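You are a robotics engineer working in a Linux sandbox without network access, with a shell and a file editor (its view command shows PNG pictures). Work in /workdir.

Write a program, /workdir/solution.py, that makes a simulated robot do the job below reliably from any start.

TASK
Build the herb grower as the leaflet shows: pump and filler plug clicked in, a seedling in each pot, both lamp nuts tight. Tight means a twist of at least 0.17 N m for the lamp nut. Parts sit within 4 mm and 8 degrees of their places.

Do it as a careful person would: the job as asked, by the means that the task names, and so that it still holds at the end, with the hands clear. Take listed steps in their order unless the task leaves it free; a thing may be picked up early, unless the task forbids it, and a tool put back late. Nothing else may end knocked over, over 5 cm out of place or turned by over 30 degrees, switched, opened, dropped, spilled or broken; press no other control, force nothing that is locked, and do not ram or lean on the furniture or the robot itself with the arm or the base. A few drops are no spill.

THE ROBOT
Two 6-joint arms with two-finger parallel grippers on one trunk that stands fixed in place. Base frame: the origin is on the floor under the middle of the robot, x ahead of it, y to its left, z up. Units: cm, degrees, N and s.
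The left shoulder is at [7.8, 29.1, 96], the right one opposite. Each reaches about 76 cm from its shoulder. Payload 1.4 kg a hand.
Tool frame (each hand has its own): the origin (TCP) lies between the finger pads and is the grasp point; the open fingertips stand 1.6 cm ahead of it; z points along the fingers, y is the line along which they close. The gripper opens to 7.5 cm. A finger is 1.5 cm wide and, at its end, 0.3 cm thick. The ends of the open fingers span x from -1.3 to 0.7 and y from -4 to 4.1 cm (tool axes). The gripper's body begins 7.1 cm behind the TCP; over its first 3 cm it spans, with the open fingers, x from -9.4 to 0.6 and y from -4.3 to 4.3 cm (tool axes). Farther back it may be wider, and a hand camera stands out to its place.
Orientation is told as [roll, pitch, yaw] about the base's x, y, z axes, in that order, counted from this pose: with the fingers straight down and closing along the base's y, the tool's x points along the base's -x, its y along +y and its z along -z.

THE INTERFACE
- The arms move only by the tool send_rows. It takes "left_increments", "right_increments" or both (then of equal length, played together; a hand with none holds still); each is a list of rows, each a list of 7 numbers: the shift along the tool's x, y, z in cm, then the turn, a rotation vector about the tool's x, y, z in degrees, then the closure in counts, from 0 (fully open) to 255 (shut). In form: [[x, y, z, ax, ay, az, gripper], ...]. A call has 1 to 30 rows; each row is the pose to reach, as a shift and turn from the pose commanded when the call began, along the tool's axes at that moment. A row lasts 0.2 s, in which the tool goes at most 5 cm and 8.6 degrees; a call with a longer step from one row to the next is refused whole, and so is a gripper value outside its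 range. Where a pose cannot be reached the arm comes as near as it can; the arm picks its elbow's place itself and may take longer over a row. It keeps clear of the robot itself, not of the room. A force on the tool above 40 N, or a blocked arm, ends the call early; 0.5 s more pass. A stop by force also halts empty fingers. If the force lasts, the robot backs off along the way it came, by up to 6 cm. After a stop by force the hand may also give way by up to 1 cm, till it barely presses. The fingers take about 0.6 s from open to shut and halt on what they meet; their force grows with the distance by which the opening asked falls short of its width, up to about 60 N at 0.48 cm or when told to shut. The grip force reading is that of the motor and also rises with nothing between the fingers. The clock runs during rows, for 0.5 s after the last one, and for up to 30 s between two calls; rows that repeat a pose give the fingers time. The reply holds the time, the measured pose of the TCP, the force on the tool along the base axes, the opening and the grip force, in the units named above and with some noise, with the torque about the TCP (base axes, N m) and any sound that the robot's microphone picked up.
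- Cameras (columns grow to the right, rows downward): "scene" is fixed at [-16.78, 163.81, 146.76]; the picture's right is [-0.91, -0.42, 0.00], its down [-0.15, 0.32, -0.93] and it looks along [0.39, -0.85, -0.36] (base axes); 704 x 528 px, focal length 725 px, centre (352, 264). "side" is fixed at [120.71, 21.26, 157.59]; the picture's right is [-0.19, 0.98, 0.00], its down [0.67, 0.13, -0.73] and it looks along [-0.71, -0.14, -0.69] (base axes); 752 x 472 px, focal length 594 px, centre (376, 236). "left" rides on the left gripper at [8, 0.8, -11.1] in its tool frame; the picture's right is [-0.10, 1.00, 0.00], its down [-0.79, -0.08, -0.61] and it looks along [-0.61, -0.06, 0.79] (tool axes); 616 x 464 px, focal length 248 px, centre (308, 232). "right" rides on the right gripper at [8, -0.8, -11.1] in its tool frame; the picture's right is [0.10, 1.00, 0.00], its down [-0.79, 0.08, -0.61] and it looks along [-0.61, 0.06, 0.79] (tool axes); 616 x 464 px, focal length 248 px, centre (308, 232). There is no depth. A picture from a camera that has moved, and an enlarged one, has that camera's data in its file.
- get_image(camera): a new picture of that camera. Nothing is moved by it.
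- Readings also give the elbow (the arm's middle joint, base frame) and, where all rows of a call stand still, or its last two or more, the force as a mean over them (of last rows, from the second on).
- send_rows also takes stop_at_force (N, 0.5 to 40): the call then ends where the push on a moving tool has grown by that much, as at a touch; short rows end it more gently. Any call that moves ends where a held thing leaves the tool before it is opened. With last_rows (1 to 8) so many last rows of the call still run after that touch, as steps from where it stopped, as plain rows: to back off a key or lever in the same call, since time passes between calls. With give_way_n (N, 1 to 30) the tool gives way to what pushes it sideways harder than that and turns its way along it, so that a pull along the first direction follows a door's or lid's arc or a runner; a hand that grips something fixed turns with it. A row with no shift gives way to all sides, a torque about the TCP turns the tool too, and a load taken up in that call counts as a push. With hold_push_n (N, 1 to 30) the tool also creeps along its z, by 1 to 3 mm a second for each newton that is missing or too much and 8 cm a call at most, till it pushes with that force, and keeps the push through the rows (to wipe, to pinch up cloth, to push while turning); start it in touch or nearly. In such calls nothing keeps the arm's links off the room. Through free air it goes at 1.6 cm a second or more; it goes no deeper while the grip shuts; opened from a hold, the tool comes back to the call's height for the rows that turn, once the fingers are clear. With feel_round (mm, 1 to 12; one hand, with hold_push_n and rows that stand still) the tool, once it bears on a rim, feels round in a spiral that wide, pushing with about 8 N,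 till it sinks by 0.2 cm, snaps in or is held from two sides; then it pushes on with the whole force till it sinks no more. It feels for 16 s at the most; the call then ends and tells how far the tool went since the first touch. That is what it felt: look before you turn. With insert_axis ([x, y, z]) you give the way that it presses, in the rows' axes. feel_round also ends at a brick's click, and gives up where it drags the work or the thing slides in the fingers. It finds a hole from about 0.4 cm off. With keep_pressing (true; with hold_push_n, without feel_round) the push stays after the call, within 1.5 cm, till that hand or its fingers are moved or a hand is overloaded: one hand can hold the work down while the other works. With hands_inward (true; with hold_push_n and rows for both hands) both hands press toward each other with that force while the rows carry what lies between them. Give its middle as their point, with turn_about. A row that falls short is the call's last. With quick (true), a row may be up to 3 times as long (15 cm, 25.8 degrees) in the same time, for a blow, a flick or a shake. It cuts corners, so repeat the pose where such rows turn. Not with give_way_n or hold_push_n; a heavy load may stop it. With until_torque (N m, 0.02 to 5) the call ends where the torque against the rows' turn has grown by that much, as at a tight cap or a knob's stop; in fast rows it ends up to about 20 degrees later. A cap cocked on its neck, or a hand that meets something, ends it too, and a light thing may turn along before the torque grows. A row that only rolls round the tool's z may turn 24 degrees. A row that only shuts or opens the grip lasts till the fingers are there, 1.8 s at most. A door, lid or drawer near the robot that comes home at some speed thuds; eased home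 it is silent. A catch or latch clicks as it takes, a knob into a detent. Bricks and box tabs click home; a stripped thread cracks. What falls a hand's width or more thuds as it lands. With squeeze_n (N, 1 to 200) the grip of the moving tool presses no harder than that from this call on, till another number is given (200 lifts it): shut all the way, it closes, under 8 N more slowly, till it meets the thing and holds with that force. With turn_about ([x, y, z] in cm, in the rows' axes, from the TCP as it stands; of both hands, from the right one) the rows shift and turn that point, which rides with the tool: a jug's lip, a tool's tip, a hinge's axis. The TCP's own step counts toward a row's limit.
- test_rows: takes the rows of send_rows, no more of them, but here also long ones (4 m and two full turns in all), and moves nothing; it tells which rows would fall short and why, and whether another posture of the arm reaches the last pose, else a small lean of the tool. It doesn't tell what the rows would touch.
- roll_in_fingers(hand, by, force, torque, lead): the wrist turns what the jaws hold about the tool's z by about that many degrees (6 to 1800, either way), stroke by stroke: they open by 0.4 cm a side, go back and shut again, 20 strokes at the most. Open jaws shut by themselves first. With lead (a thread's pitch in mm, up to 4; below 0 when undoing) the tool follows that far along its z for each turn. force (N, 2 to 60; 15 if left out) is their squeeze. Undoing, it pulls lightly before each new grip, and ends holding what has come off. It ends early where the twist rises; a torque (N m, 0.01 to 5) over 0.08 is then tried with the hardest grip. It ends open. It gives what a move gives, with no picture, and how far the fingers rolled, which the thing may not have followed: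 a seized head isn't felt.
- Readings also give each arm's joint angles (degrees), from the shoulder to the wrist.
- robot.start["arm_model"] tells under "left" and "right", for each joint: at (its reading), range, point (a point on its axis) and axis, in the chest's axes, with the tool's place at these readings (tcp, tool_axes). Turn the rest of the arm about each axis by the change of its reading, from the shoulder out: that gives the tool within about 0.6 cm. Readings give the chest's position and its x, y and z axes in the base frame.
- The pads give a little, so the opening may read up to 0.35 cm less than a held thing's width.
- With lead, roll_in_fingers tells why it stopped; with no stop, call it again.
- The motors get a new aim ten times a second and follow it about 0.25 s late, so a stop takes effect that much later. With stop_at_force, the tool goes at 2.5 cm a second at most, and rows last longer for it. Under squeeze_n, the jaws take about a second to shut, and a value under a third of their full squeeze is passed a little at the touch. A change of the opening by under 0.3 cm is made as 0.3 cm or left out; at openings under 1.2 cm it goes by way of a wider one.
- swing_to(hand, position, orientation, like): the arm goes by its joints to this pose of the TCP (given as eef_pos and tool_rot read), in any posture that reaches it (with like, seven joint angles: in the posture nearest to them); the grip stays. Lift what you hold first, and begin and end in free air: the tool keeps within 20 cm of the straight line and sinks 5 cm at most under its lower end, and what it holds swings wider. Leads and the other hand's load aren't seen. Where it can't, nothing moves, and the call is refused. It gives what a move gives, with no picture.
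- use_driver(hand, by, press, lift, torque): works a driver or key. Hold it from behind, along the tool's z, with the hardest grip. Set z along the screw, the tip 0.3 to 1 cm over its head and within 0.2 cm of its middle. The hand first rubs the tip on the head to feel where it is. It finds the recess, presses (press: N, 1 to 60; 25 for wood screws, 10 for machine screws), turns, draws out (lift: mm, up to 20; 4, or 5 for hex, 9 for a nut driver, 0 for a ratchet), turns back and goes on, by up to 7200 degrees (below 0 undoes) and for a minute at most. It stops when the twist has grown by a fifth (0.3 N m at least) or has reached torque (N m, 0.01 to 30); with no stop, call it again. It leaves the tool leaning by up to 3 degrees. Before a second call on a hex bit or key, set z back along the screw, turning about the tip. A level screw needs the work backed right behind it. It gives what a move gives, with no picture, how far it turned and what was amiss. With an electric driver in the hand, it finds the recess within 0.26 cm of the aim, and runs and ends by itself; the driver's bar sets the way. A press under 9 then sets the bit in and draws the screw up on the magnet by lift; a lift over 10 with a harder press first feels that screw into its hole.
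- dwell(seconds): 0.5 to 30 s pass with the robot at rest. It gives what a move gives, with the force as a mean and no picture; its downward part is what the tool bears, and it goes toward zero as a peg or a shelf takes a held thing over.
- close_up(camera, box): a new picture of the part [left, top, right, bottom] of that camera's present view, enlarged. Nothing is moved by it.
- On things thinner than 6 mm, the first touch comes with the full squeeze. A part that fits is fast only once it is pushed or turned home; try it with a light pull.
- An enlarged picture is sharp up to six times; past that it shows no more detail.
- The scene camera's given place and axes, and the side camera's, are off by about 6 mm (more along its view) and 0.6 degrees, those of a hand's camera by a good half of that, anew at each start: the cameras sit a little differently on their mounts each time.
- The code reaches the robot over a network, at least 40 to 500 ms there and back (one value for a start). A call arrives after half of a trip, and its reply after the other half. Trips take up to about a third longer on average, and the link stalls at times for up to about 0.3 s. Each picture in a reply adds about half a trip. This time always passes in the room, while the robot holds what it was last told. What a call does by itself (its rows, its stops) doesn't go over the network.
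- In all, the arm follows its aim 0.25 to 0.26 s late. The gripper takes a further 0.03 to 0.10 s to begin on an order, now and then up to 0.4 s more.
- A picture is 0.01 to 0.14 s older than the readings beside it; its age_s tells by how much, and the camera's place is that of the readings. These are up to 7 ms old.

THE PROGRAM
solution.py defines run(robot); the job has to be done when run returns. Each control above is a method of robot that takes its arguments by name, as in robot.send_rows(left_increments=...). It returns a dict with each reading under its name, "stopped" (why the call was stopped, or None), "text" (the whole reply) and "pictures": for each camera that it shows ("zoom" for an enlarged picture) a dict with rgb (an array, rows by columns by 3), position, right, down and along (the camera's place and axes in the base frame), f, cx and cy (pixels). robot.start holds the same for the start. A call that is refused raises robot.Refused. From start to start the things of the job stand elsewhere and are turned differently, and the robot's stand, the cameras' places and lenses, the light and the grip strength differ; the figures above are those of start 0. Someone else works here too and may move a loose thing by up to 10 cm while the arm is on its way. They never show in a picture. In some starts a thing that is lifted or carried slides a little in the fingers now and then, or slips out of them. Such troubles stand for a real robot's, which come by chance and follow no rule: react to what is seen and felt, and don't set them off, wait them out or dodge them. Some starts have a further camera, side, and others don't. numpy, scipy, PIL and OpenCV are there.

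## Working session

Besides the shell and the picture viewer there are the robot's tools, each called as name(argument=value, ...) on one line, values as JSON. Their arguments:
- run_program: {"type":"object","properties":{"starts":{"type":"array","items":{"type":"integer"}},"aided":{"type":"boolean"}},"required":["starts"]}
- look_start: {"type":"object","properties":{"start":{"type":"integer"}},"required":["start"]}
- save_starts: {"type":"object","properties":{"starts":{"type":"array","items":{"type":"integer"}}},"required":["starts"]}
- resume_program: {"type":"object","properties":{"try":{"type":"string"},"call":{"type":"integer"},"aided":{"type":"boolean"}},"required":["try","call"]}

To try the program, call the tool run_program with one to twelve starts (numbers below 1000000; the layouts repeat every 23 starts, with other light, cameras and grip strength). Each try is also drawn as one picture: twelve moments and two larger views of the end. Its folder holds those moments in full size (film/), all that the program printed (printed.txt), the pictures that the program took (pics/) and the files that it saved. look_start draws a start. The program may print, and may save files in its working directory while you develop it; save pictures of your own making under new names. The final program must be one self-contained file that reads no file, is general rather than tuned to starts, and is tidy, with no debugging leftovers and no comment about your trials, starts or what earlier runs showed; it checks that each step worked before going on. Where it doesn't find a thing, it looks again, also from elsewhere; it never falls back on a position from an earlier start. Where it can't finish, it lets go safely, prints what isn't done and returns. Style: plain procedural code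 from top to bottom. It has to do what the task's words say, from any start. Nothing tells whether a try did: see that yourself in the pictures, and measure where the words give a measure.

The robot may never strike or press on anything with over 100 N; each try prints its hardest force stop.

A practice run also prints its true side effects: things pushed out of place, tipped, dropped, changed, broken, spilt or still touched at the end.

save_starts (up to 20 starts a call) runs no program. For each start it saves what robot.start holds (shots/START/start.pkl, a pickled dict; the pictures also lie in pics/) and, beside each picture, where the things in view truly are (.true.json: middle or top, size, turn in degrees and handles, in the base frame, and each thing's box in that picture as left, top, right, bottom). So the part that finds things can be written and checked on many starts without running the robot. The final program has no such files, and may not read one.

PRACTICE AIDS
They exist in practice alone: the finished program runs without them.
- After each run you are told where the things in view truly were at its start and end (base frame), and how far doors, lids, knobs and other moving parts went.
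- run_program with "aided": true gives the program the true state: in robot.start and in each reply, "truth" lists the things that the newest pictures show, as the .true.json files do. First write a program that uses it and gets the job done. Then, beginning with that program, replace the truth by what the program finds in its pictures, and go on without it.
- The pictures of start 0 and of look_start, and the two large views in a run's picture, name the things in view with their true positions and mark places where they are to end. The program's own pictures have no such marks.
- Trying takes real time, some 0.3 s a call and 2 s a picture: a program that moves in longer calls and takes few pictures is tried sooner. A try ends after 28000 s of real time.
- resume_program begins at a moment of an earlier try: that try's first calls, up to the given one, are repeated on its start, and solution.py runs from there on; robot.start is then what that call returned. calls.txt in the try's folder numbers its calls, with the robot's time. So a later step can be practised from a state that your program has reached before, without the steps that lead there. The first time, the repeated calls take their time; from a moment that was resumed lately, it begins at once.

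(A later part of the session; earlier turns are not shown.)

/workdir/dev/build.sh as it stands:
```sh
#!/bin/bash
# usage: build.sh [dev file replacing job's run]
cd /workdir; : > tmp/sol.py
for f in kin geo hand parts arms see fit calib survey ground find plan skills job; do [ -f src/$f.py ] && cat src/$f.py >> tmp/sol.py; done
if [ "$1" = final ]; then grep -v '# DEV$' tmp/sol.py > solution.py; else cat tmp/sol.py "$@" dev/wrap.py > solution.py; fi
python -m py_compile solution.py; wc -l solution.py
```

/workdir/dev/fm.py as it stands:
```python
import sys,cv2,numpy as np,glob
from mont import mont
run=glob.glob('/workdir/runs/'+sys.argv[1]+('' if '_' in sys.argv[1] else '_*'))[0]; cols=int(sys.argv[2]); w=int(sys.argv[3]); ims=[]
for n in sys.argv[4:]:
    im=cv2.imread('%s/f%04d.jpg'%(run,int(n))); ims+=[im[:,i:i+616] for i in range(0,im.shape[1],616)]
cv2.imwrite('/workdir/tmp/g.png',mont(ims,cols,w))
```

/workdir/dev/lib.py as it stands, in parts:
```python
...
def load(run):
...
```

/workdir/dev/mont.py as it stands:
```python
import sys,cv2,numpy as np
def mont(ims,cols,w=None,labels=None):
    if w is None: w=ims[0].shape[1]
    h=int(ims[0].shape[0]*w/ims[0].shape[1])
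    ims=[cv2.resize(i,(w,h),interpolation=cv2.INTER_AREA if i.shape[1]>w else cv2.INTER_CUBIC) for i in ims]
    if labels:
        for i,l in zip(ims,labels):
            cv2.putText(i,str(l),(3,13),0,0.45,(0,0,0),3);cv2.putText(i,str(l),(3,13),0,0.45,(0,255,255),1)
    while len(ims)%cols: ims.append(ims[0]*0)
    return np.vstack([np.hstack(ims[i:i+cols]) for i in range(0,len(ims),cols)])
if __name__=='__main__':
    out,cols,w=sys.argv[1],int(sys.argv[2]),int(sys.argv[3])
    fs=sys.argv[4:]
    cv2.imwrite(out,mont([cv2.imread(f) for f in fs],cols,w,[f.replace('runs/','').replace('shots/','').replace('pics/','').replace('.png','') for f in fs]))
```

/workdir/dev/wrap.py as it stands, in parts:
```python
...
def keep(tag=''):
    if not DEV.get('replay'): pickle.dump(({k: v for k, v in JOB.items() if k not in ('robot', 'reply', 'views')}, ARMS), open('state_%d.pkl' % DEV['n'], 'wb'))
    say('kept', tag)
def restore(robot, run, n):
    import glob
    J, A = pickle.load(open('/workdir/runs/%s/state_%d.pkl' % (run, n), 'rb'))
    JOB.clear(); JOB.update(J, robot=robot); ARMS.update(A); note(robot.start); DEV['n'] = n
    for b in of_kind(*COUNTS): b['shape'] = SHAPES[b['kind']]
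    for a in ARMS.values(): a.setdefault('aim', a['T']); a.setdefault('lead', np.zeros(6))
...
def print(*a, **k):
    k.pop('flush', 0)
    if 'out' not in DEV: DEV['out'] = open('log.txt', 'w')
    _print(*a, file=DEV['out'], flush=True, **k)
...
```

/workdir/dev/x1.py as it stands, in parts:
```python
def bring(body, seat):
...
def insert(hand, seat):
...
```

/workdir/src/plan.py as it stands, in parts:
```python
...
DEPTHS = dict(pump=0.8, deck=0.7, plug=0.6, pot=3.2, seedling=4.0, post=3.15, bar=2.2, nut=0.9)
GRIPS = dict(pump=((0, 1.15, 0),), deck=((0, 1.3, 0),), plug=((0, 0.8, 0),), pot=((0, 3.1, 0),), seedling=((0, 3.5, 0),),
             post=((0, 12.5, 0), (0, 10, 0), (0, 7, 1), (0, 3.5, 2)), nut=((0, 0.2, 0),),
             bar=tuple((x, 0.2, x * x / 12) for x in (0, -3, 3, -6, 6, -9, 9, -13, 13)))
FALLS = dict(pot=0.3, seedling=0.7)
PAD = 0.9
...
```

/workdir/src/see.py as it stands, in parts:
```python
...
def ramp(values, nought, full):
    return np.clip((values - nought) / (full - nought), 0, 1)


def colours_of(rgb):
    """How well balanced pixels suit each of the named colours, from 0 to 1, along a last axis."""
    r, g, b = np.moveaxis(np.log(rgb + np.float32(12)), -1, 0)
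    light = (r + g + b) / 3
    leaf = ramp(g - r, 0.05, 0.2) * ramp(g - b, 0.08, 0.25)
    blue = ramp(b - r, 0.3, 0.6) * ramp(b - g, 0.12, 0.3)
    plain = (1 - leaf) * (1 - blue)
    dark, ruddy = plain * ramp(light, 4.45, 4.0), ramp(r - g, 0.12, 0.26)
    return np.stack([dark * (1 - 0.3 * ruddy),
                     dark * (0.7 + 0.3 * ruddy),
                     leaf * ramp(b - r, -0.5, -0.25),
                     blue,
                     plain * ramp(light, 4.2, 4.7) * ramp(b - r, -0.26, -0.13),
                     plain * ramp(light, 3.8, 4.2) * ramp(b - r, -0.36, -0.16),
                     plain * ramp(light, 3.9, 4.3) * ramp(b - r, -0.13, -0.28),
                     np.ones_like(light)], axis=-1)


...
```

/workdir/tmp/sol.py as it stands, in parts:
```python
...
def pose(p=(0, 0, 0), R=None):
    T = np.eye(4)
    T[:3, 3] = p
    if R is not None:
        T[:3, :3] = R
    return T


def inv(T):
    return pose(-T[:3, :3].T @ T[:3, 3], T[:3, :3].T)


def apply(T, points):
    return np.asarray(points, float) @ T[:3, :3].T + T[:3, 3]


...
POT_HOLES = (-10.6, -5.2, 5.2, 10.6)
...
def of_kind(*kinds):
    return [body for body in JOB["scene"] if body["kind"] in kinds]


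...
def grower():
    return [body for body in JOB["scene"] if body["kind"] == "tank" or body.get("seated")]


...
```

```bash
cd /workdir && grep -v '  home\|^      [lr] \|grasp chan' runs/019_start0/log.txt | cut -c1-160
```

```text
   plan pot 20.4 101 
[237 398s]   refit pot n226 m1.00 err [0.04 0.   0.01] tilt 0.4/0 |
[241 404s]    fingers 4.47 12.1 [-0.55  0.15  0.69]
[242 404s]    fingers 4.47 11.4 [-0.1   0.38  0.96]
[247 415s]   refit pot n243 m0.93 err [ 0.    0.   -0.03] tilt 0.7/1 | tank n394 m0.75 err [0.07 0.09 0.  ] tilt 0.0/0 | post n383 m0.80 err [ 0.01  0.06 -0.04]
[250 420s] down [-0.05  0.07 -0.1  -0.01  0.17 -0.08] [ 2.6 -0.7  0.3]
[251 421s]    fingers 5.37 0.1 [-1.11  0.66  0.53]
[254 423s]   refit pot n223 m0.95 err [ 0.11  0.13 -0.03] tilt 0.3/0 |
[254 423s] seat [-10.55  -0.07   3.12]
[254 423s] kept pot
   plan pot 18.3 94 
[256 428s]   refit pot n167 m0.99 err [0.11 0.03 0.  ] tilt 0.1/0 |
[261 435s]    fingers 4.47 12.4 [0.06 0.01 0.27]
[262 436s]    fingers 4.47 12.3 [0.27 0.22 0.87]
[267 445s]   refit pot n218 m0.69 err [ 0.05 -0.04 -0.01] tilt 0.5/1 | tank n277 m0.79 err [0.06 0.03 0.  ] tilt 0.0/0 | post n303 m0.75 err [ 0.06  0.08 -0.04]
[270 450s] down [-0.05  0.12 -0.46  0.38  0.35  0.14] [-5.   3.4  0.6]
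[271 452s]    fingers 5.37 0.2 [-0.15  0.27 -0.17]
[274 454s]   refit pot n242 m0.65 err [-0.06 -0.04 -0.31] tilt 5.5/0 |
[274 454s] seat [-5.13 -0.13  2.86]
[274 454s] kept pot
   plan pot 18.5 108 
[276 459s]   refit pot n165 m0.99 err [ 0.08 -0.09  0.01] tilt 0.1/0 |
[280 465s]    fingers 4.5 12.5 [-0.52  0.06  0.06]
[281 466s]    fingers 4.5 12.2 [-0.54 -0.02  0.06]
[285 471s]   refit pot n229 m0.87 err [ 0.05  0.11 -0.01] tilt 0.5/0 | tank n234 m0.82 err [0.06 0.06 0.01] tilt 0.0/0 | post n207 m0.75 err [ 0.07  0.11 -0.05]
[287 475s] down [-0.15 -0.02 -0.37  0.21  0.21  0.14] [ 0.6 -0.1  0.2]
[288 476s]    fingers 5.4 0.0 [ 1.36 -0.05  0.36]
[291 478s]   refit pot n166 m0.62 err [ 0.18  0.1  -0.24] tilt 1.7/0 |
[291 478s] seat [5.28 0.03 2.91]
[291 478s] kept pot
   plan pot 21.4 48 
[293 482s]   refit pot n269 m1.00 err [ 0.11 -0.12 -0.02] tilt 75.1/75 |
[298 489s]    fingers 4.47 12.0 [-0.78 -0.98  0.15]
[299 489s]    fingers 4.47 12.5 [-1.07 -0.98  0.03]
[303 496s]   refit pot n182 m0.99 err [ 0.02  0.06 -0.02] tilt 0.9/1 | tank n320 m0.78 err [0.06 0.1  0.01] tilt 0.0/0 | post n275 m0.86 err [ 0.12  0.14 -0.07]
[306 501s] down [-0.21  0.09 -0.47 -0.08  0.81  0.12] [0.1 0.5 1.9]
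[307 502s]    fingers 5.37 0.0 [-0.31  0.09  1.17]
[310 504s]   refit pot n158 m0.84 err [ 0.03  0.03 -0.06] tilt 0.9/0 |
[310 504s] seat [10.42 -0.01  3.09]
[310 504s] kept pot
   plan seedling 23.6 93 
[313 514s]   refit seedling n177 m0.93 err [ 0.01 -0.01 -0.01] tilt 1.1/0 |
[319 520s]    fingers 2.88 4.4 [ 0.66  0.13 -0.24]
[320 521s]    fingers 2.88 4.2 [-1.05 -0.03 -0.28]
[324 528s]   refit seedling n156 m0.98 err [0.04 0.15 0.11] tilt 2.0/1 | tank n123 m0.85 err [0.06 0.05 0.01] tilt 0.0/0 | post n305 m0.77 err [ 0.2  -0.02 -0.0
[326 532s] down [-0.03 -0.17 -0.58  0.06  0.6  -0.18] [-1.2 -0.8  0.8]
[327 534s]    fingers 3.69 0.1 [1.54 2.43 1.01]
[330 535s]   refit seedling n129 m0.92 err [-0.04  0.16  0.03] tilt 1.2/0 |
[330 535s] seat [-10.53   0.02   3.57]
[330 535s] kept seedling
   plan seedling 20.1 68 
[332 543s]   refit seedling n182 m0.98 err [ 0.01  0.08 -0.04] tilt 0.9/0 |
[337 549s]    fingers 2.79 5.2 [-0.41  0.2   0.22]
[338 550s]    fingers 2.79 5.6 [-0.41  0.01  0.15]
[342 557s]   refit seedling n187 m0.90 err [ 0.04  0.09 -0.04] tilt 0.9/1 | tank n204 m0.93 err [ 0.06 -0.03 -0.01] tilt 0.0/0 | post n127 m0.60 err [ 0.17 -0.0
[344 562s] down [-0.01 -0.21 -0.23 -0.07  0.3  -0.1 ] [5.1 3.9 0.9]
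[345 563s]    fingers 3.81 0.1 [-1.46 -1.37  0.41]
[348 565s]   refit seedling n167 m0.75 err [ 0.08  0.01 -0.07] tilt 0.6/0 |
[348 565s] seat [-5.39 -0.14  3.48]
[348 565s] kept seedling
   plan seedling 21.2 74 
[352 581s]   refit seedling n194 m0.99 err [ 0.03  0.14 -0.02] tilt 1.2/0 |
[356 586s]    fingers 2.91 3.5 [-0.05 -0.06  0.11]
[357 587s]    fingers 2.91 3.4 [-0.28  0.24  0.11]
[361 595s]   refit seedling n170 m0.96 err [ 0.08  0.06 -0.04] tilt 0.7/1 | tank n219 m0.81 err [ 0.06 -0.16 -0.  ] tilt 0.0/0 | post n322 m0.82 err [ 0.08 -0.0
[364 600s] down [-0.15 -0.   -0.11  0.16  0.15  0.09] [ 0.8 -0.8  0.3]
[365 606s]    fingers 3.03 0.0 [ 0.16 -0.02  0.32]
[368 608s]   refit seedling n141 m0.11 err [ 0.12 -0.06 -5.23] tilt 0.1/1 |
[368 608s] seat [5.19 0.02 3.62]
[368 608s] kept seedling
   plan seedling 20.8 84 
[369 616s] resync (2.251346130630728, 2.7053982453663843)
[370 616s]   refit seedling n132 m0.92 err [ 0.01  0.15 -0.06] tilt 0.7/0 |
[379 626s]    fingers 2.16 4.7 [0.1  0.29 1.68]
[380 626s]    fingers 2.16 4.8 [ 0.22 -0.11  2.17]
Traceback (most recent call last):
  File "solution.py", line 1741, in run
    try: _run(_Proxy(robot))
         ~~~~^^^^^^^^^^^^^^^
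  File "solution.py", line 1684, in run
    seat = pose([x, 0, z]); drop_in(bring(body, seat), seat)
                            ~~~~~~~^^^^^^^^^^^^^^^^^^^^^^^^^
  File "solution.py", line 1669, in drop_in
    seat = seat @ carry(hand, shifted(tank['T'] @ seat, FALLS[kind] * UP), True)
                  ~~~~~^^^^^^^^^^^^^^^^^^^^^^^^^^^^^^^^^^^^^^^^^^^^^^^^^^^^^^^^^
  File "solution.py", line 1504, in carry
    raise Trouble("the %s can't be put there as it is held" % kind)
<run_path>.Trouble: the seedling can't be put there as it is held
```

```bash
cd /workdir && rm -f tmp/g.png; python dev/fm.py 019 4 460 267 274 291 348 247 330
```

```text
(no output)
```

View /workdir/tmp/g.png

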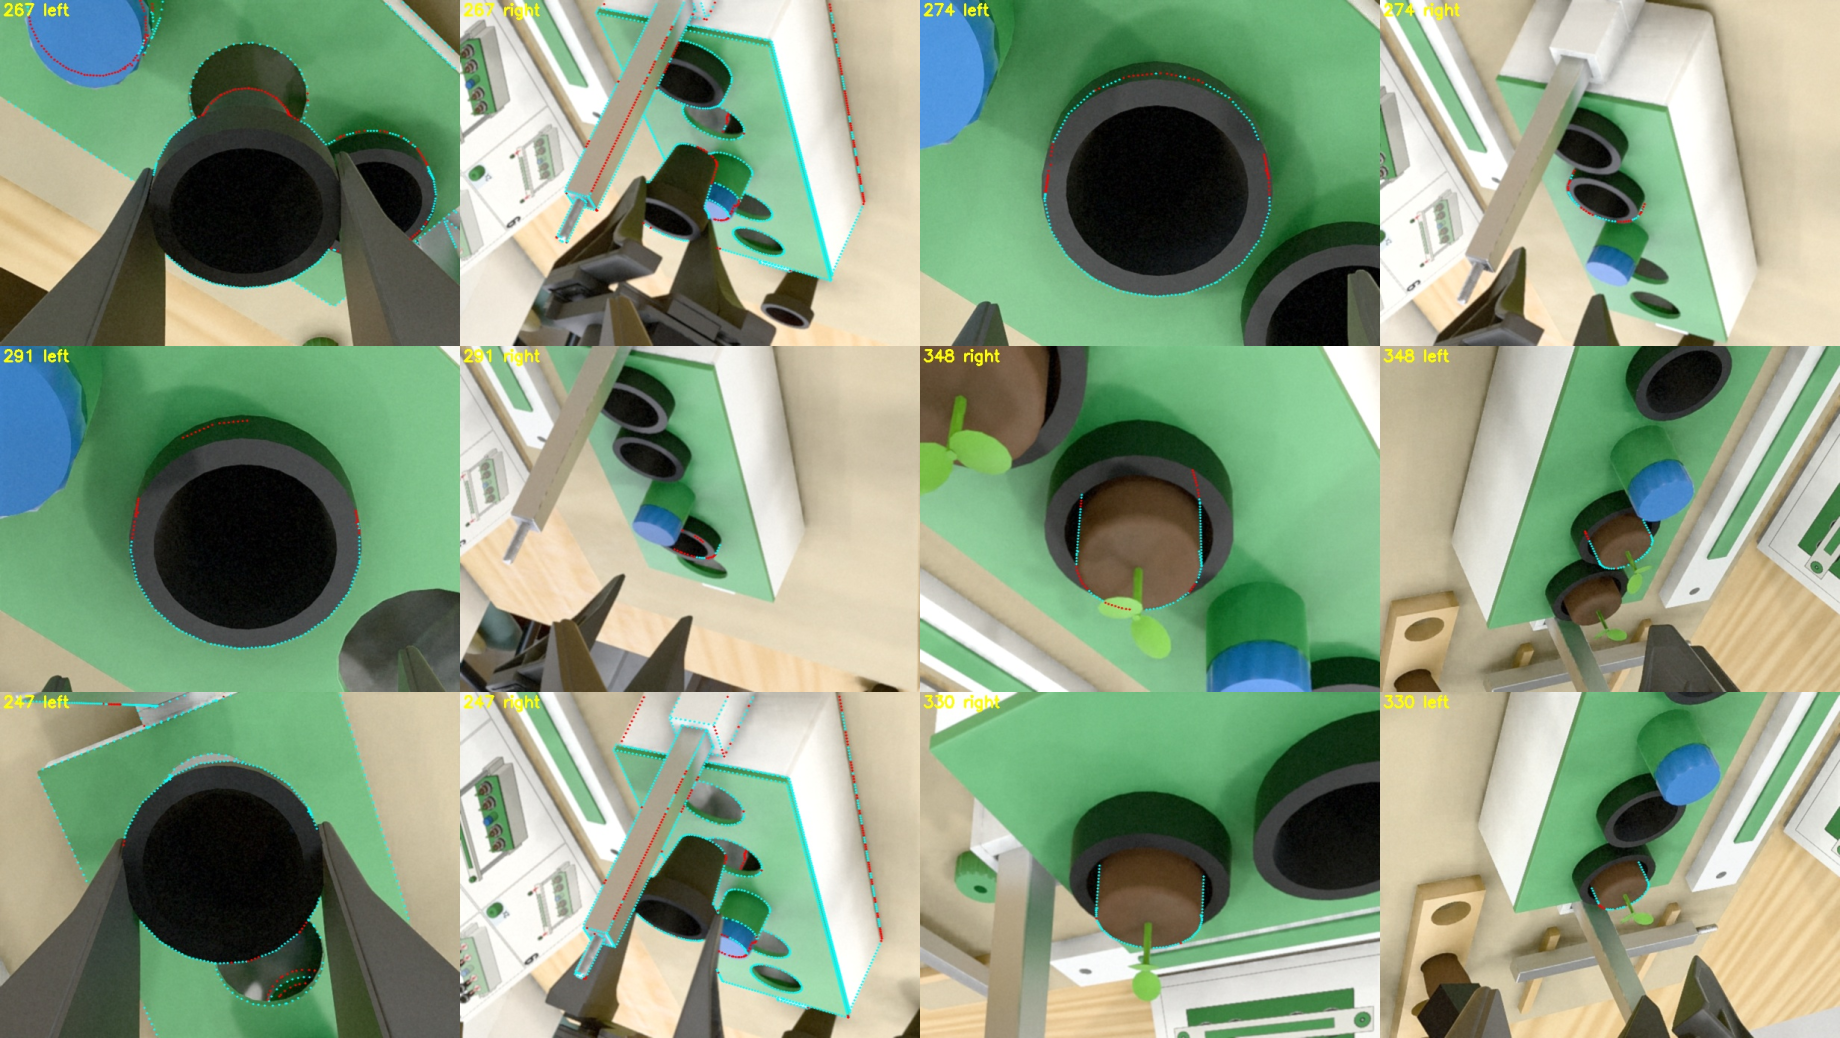

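```bash
cd /workdir && python - <<'EOF'
s=open('src/plan.py').read()
s=s.replace("FALLS = dict(pot=0.3, seedling=0.7)","FALLS = dict(pot=0.4, seedling=1.1)").replace("seedling=((0, 3.5, 0),)","seedling=((0, 3.6, 0),)")
open('src/plan.py','w').write(s)
s=open('src/see.py').read()
s=s.replace("dark, ruddy = plain * ramp(light, 4.45, 4.0), ramp","dark, ruddy = np.maximum(plain * ramp(light, 4.45, 4.0), ramp(light, 3.6, 3.2)), ramp")
open('src/see.py','w').write(s)
EOF
cat > dev/x2.py <<'EOF'
def run(robot):
    restore(robot, '019_start0', 348)
    tank = of_kind('tank')[0]
    for b in grower():
        z = dict(pump=.8, deck=5.3, plug=7.77, pot=3.15, seedling=3.5).get(b['kind'])
        if z: x = apply(inv(tank['T']), b['T'][:3, 3])[0]; b['T'] = tank['T'] @ pose([min((0,) + POT_HOLES, key=lambda a: abs(a - x)), 0, z])
    body = [b for b in of_kind('post') if not b.get('seated')][0]
    seat = pose([15.2, 0, 2.4]); insert(bring(body, seat), seat)
    bar = of_kind('bar')[0]; seat = pose([0, 0, 17.35])
    hand = bring(bar, seat); keep('bar held')
EOF
dev/build.sh dev/x1.py dev/x2.py
```

```text
1745 solution.py
```

resume_program(try="019_start0", call=348, aided=true)

```text
start 0: the program ran to its end; ended at 724 s after 86 calls; force stops 0; side effects: none; picture: runs/020_start0/film.png
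truly, at the start (base frame, cm): grower tank middle [52.0, 12.5, 77.9], turned -90.0 degrees; pot deck middle [64.5, 39.5, 76.4], turned -90.0 degrees; grow pot middle [42.3, 58.2, 75.8], turned 177.0 degrees; seedling plug middle [41.0, -22.0, 78.2], turned -85.0 degrees; grow pot middle [54.0, 43.0, 77.0], turned -90.0 degrees; seedling plug middle [46.2, -14.8, 78.2], turned -53.0 degrees; grow pot middle [43.6, 36.9, 77.0], turned -158.0 degrees; seedling plug middle [37.6, -27.7, 77.3], turned -103.0 degrees; grow pot middle [42.2, 14.3, 77.0], turned -91.0 degrees; seedling plug middle [66.8, -31.1, 77.3], turned -44.0 degrees; lamp post middle [60.6, -17.5, 76.4], turned -90.0 degrees; lamp post middle [60.6, -24.0, 76.4], turned -90.0 degrees; lamp bar middle [66.8, 5.0, 75.7], turned -90.0 degrees; water pump middle [48.1, 51.5, 76.2], turned -147.0 degrees; filler plug middle [37.0, 44.8, 74.9], turned 141.0 degrees; lamp nut middle [57.6, -10.5, 75.5], turned -115.0 degrees
truly, at the end (base frame, cm): grower tank middle [52.0, 12.5, 77.9], turned -90.0 degrees; pot deck middle [52.0, 12.4, 81.7], turned -90.0 degrees; grow pot middle [52.2, 23.0, 80.2], turned 90.0 degrees; seedling plug middle [41.0, -22.0, 78.2], turned -85.0 degrees; grow pot middle [52.0, 17.7, 80.2], turned -4.0 degrees; seedling plug middle [46.2, -14.8, 78.2], turned -53.0 degrees; grow pot middle [52.2, 7.2, 80.2], turned 18.0 degrees; seedling plug middle [52.2, 7.1, 81.8], turned -94.0 degrees; grow pot middle [52.1, 1.9, 80.2], turned 120.0 degrees; seedling plug middle [52.1, 1.9, 81.8], turned -22.0 degrees; lamp post middle [52.1, 27.6, 85.9], turned -90.0 degrees; lamp post middle [52.0, -2.7, 85.9], turned -90.0 degrees; lamp bar middle [66.0, 5.0, 75.7], turned -90.0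 degrees; filler plug middle [52.0, 12.4, 83.6], turned -167.0 degrees; lamp nut middle [57.6, -10.5, 75.5], turned -115.0 degrees; lamp nut middle [39.7, -8.2, 75.5], turned 44.0 degrees
real 244 s, cpu 31 s
```

```bash
cd /workdir && grep -v '  home\|grasp chan' runs/020_start0/log.txt | cut -c1-190
```

```text
   plan post 60.0 114 
      r 0 [ 52.03 -17.39  76.42] tilt 90 th 115 c5.4 [ 14.  51.  79.  24.  -2. -14.] 
      r 43 [41.64 10.35 75.56] tilt 90 th 115 c6.3 [49. 71. 43. 46. 14. 31.] 
      l 43 [41.64 10.35 75.56] tilt 90 th -90 c2.2 [-19.  40. 102.  38.   0. -78.] 
      l 44 [55.72 32.4  75.56] tilt 90 th -90 c2.2 [ 10.  55.  74.  52.   0. -65.] 
      l 44 [55.72 32.4  75.56] tilt 90 th 55 c2.7 [ 35.  53.  92.  35. -35.  90.] 
      l 1 [52.08 27.67 77.29] tilt 0 th 55 c5.3 [ -4.  10. 127. -11.   3.   2.]
[350 574s]   refit post n218 m0.89 err [ 0.01  0.11 -0.02] tilt 90.3/90 |
[354 578s]    fingers 1.32 60.2 [-1.28  0.06  1.6 ]
[355 579s]    fingers 1.32 59.6 [ 0.37 -0.06  1.98]
[358 587s]   refit post n159 m0.94 err [ 0.05  0.3  -0.24] tilt 89.8/90 | tank n134 m0.42 err [0.   0.05 0.  ] tilt 0.0/0 | post n0 m0.00 err [ 0.17 -0.07 -0.07] tilt 0.7/0 |
[361 591s]    fingers 2.82 0.0 [-2.82 -3.27  0.33]
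[363 593s]   refit post n276 m0.93 err [ 0.11  0.78 -0.06] tilt 92.1/90 |
   plan post 36.7 109 
      l 0 [41.6  10.67 75.85] tilt 92 th -95 c2.6 [-20.  41. 101.  40.   3. -77.] 
      l 33 [40.8  18.93 75.56] tilt 90 th -95 c2.2 [ -9.  36. 109.  34.   5. -94.] 
      l 33 [40.8  18.93 75.56] tilt 90 th 55 c2.7 [ 20.  61.  76.  64. -29.  51.] 
      l 1 [52.05 27.75 77.3 ] tilt 0 th 55 c5.3 [ -4.  10. 127. -11.   3.   2.]
[366 606s]   refit post n305 m0.79 err [ 0.08  0.59 -0.06] tilt 92.5/90 |
[370 611s]    fingers 1.32 60.6 [-0.1   0.26  0.65]
[371 611s]    fingers 1.32 60.0 [-0.24  0.19  1.63]
[374 615s]   refit post n130 m0.63 err [ 0.21  0.67 -0.04] tilt 89.3/88 | tank n237 m0.84 err [0.   0.04 0.  ] tilt 0.0/0 | post n0 m0.00 err [ 0.17 -0.07 -0.07] tilt 0.7/0 |
[377 619s]    fingers 2.82 0.1 [-0.44  0.04  0.67]
[379 621s]   refit post n340 m0.79 err [ 0.1   0.32 -0.04] tilt 90.8/90 |
   plan post 20.3 41 
      l 0 [40.83 18.65 75.68] tilt 90 th 55 c3.0 [ 17.  59.  82.  60. -30.  55.] 
      l 1 [52.04 27.74 77.3 ] tilt 0 th 55 c5.3 [ -4.  13. 129. -17.   3.   2.]
[381 628s]   refit post n322 m0.95 err [-0.06  0.03 -0.06] tilt 90.2/90 |
[386 634s]    fingers 1.32 60.6 [ 0.6   0.36 -0.02]
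[387 634s]    fingers 1.32 59.5 [ 0.14  0.61 -0.15]
[389 642s] kept over post
[391 642s]   refit post n333 m0.85 err [-0.   -0.01 -0.32] tilt 0.4/0 | tank n70 m0.86 err [ 0.06 -0.03  0.01] tilt 0.0/0 | post n32 m0.88 err [ 0.17  0.04 -0.05] tilt 0.9/0 |
[394 645s]   refit post n358 m0.77 err [-0.03  0.13 -0.11] tilt 1.9/1 | tank n152 m0.76 err [ 0.16  0.04 -0.  ] tilt 0.0/0 | post n117 m0.81 err [ 0.2   0.11 -0.04] tilt 1.0/0 |
[395 648s]  peck 0 [0. 0.] landed [ 0.03 -0.05 -0.93] miss [-0.04  0.07  0.13 -0.06 -0.06 -0.  ] [ 1.7 -0.6 -1.2] err [-0.09  0.08 -0.11] tilt 0.1/3
[396 650s] down [-0.02  0.08 -0.09  0.01  0.2  -0.01] [-4.5  0.6  2.1]
[397 652s] down [-0.45  0.05 -1.83 -0.08  2.31  0.07] [-6.3  0.2  9.1]
[398 654s]  pressed 10 [ 0.07  0.02  0.01 -0.16 -0.06  0.08] [-5.   1.   4.3]
[398 654s] seat [15.12 -0.86  2.26]
[399 655s]    fingers 2.13 0.0 [0.11 0.26 0.57]
[402 657s]   refit post n422 m0.93 err [ 0.25  0.09 -0.14] tilt 0.4/0 |
[402 657s] seat [15.14 -0.12  2.29]
[402 657s] kept post
[402 657s] swing 16.62 right [66.13 -9.56 77.63] [62.43 -9.23 77.63] [  0.   0. -10.] [18.62 70.63 46.63 22.75  0.89  1.06]
[407 674s] pulled [ 0.65  0.22  1.23  0.68 -1.86 -0.17] [-2.6 -0.9  1.2]
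[409 676s]   refit bar n397 m0.98 err [-0.11  0.14 -0.01] tilt 0.3/0 |
[409 676s] kept swung
[409 676s] swing 39.15 right [66.05 -9.4  77.63] [63.09 -9.21 77.63] [ 0.  0. -8.] [18.8  70.57 46.76 22.68  0.77  0.92]
[413 687s] pulled [ 1.21  0.36  1.25  1.3  -3.34 -0.22] [-5.  -1.3  1.8]
[415 689s]   refit bar n419 m0.98 err [ 0.    0.06 -0.01] tilt 0.3/0 |
[415 689s] kept swung
[415 689s] swing 39.13 right [65.95 -9.48 77.62] [62.98 -9.29 77.62] [ 0.  0. -8.] [18.76 70.09 47.74 22.18  0.8   0.95]
[421 700s] pulled [ 1.22  0.25  1.16  1.   -2.91 -0.25] [2.5 1.  0. ]
[423 702s]   refit bar n410 m0.98 err [ 0.19  0.3  -0.01] tilt 0.3/0 |
[423 702s] kept swung
[423 702s] swing 39.13 right [65.88 -9.23 77.63] [62.91 -9.05 77.63] [ 0.  0. -8.] [19.01 70.13 47.63 22.24  0.63  0.75]
[427 712s] pulled [ 0.84  0.24  0.77  0.89 -2.   -0.04] [ 3.2  0.  -0.5]
[429 714s]   refit bar n404 m0.99 err [-0.06  0.2  -0.02] tilt 0.3/0 |
[429 714s] kept swung
[429 714s] swing 39.07 right [65.45 -9.33 77.62] [62.48 -9.14 77.62] [ 0.  0. -8.] [19.06 68.55 50.84 20.62  0.6   0.72]
[430 718s] resync (0.7771116843686597, 0.811060461805419)
[432 722s] pulled [ 1.13  0.56  1.06  1.1  -2.98 -0.19] [-3.7 -2.2  1.2]
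[434 724s]   refit bar n390 m0.99 err [-0.01  0.15 -0.02] tilt 0.3/0 |
[434 724s] kept swung
[434 724s] kept bar held
```

```bash
cd /workdir && python - <<'EOF'
import pickle
s,L=pickle.load(open('runs/020_start0/log.pkl','rb'))
for i,(n,k,r) in enumerate(L):
    if i+349>401: print(i+349,n,r.get('right_eef_pos'),r.get('right_ft_force'),r.get('right_grip_width'),[(t['centre'],t['yaw'],t['tilt']) for t in r.get('truth',[]) if t['name']=='lamp bar'])
EOF
rm -f tmp/g.png; python dev/fm.py 020 3 616 363 366 374 409 434 394
```

```text
402 close_up None None None [([66.8, 5.0, 75.7], -90.0, 0)]
403 send_rows [32.27, -37.22, 109.28] [0.2, -0.2, 1.0] 2.82 [([66.8, 5.0, 75.7], -90.0, 0)]
404 send_rows [66.0, -9.46, 82.44] [-1.8, -0.2, 0.6] 0.21 [([66.8, 5.0, 75.7], -90.0, 0)]
405 send_rows [66.23, -9.43, 79.25] [2.6, 1.1, -0.2] 0.21 [([66.8, 5.0, 75.7], -90.0, 0)]
406 send_rows [66.15, -9.5, 78.72] [-0.8, -0.9, 0.9] 0.21 [([66.8, 5.0, 75.7], -90.0, 0)]
407 send_rows [61.96, -9.5, 76.96] [-2.6, -0.9, 1.2] 0.21 [([66.7, 5.0, 75.7], -90.0, 0)]
408 send_rows [62.4, -9.45, 81.23] [3.2, 1.0, -1.4] 0.21 [([66.7, 5.0, 75.7], -90.0, 0)]
409 get_image None None None [([66.7, 5.0, 75.7], -90.0, 0)]
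410 send_rows [66.28, -9.47, 82.51] [-2.3, -1.3, -0.4] 0.21 [([66.7, 5.0, 75.7], -90.0, 0)]
411 send_rows [66.27, -9.47, 79.23] [1.2, 1.4, 0.4] 0.21 [([66.7, 5.0, 75.7], -90.0, 0)]
412 send_rows [66.15, -9.6, 78.77] [1.2, 0.8, 0.5] 0.21 [([66.7, 5.0, 75.7], -90.0, 0)]
413 send_rows [62.06, -9.62, 76.93] [-5.0, -1.3, 1.8] 0.21 [([66.5, 5.0, 75.7], -90.0, 0)]
414 send_rows [62.98, -9.34, 81.2] [4.6, 1.0, -1.2] 0.21 [([66.5, 5.0, 75.7], -90.0, 0)]
415 get_image None None None [([66.5, 5.0, 75.7], -90.0, 0)]
416 send_rows [66.32, -9.52, 82.71] [-1.7, -0.3, 0.5] 0.21 [([66.5, 5.0, 75.7], -90.0, 0)]
417 send_rows [66.18, -9.59, 79.33] [0.8, -0.5, -0.3] 0.21 [([66.5, 5.0, 75.7], -90.0, 0)]
418 send_rows [66.15, -9.53, 79.06] [-0.6, -0.2, 0.4] 0.21 [([66.5, 5.0, 75.7], -90.0, 0)]
419 send_rows [65.92, -9.62, 78.35] [-2.9, -1.6, 0.9] 0.21 [([66.5, 5.0, 75.7], -90.0, 0)]
420 send_rows [66.01, -9.66, 78.53] [0.4, 1.3, -0.1] 0.21 [([66.5, 5.0, 75.7], -90.0, 0)]
421 send_rows [61.94, -9.58, 77.02] [2.5, 1.0, 0.0] 0.21 [([66.2, 5.0, 75.7], -89.0, 0)]
422 send_rows [62.94, -9.56, 81.29] [6.6, 2.1, -1.1] 0.21 [([66.2, 5.0, 75.7], -89.0, 0)]
423 get_image None None None [([66.2, 5.0, 75.7], -89.0, 0)]
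424 send_rows [66.1, -9.33, 82.65] [0.1, 0.0, 0.4] 0.21 [([66.2, 5.0, 75.7], -89.0, 0)]
425 send_rows [66.12, -9.34, 79.28] [2.1, 0.5, 0.2] 0.21 [([66.2, 5.0, 75.7], -89.0, 0)]
426 send_rows [65.9, -9.29, 78.71] [-7.1, -1.3, 1.5] 0.21 [([66.2, 5.0, 75.7], -89.0, 0)]
427 send_rows [62.25, -9.34, 77.43] [3.2, 0.0, -0.5] 0.21 [([66.1, 5.0, 75.7], -90.0, 0)]
428 send_rows [62.73, -9.13, 81.19] [-4.5, -1.5, -0.2] 0.21 [([66.1, 5.0, 75.7], -90.0, 0)]
429 get_image None None None [([66.1, 5.0, 75.7], -90.0, 0)]
430 send_rows [65.78, -9.38, 82.91] [-1.8, -1.0, 0.5] 0.21 [([66.1, 5.0, 75.7], -90.0, 0)]
431 send_rows [65.42, -9.5, 78.62] [-0.1, 0.2, 0.2] 0.21 [([66.1, 5.0, 75.7], -90.0, 0)]
432 send_rows [61.53, -9.73, 77.11] [-3.7, -2.2, 1.2] 0.21 [([66.0, 5.0, 75.7], -90.0, 0)]
433 send_rows [62.2, -9.42, 80.83] [-4.1, -1.0, -0.7] 0.21 [([66.0, 5.0, 75.7], -90.0, 0)]
434 get_image None None None [([66.0, 5.0, 75.7], -90.0, 0)]
```

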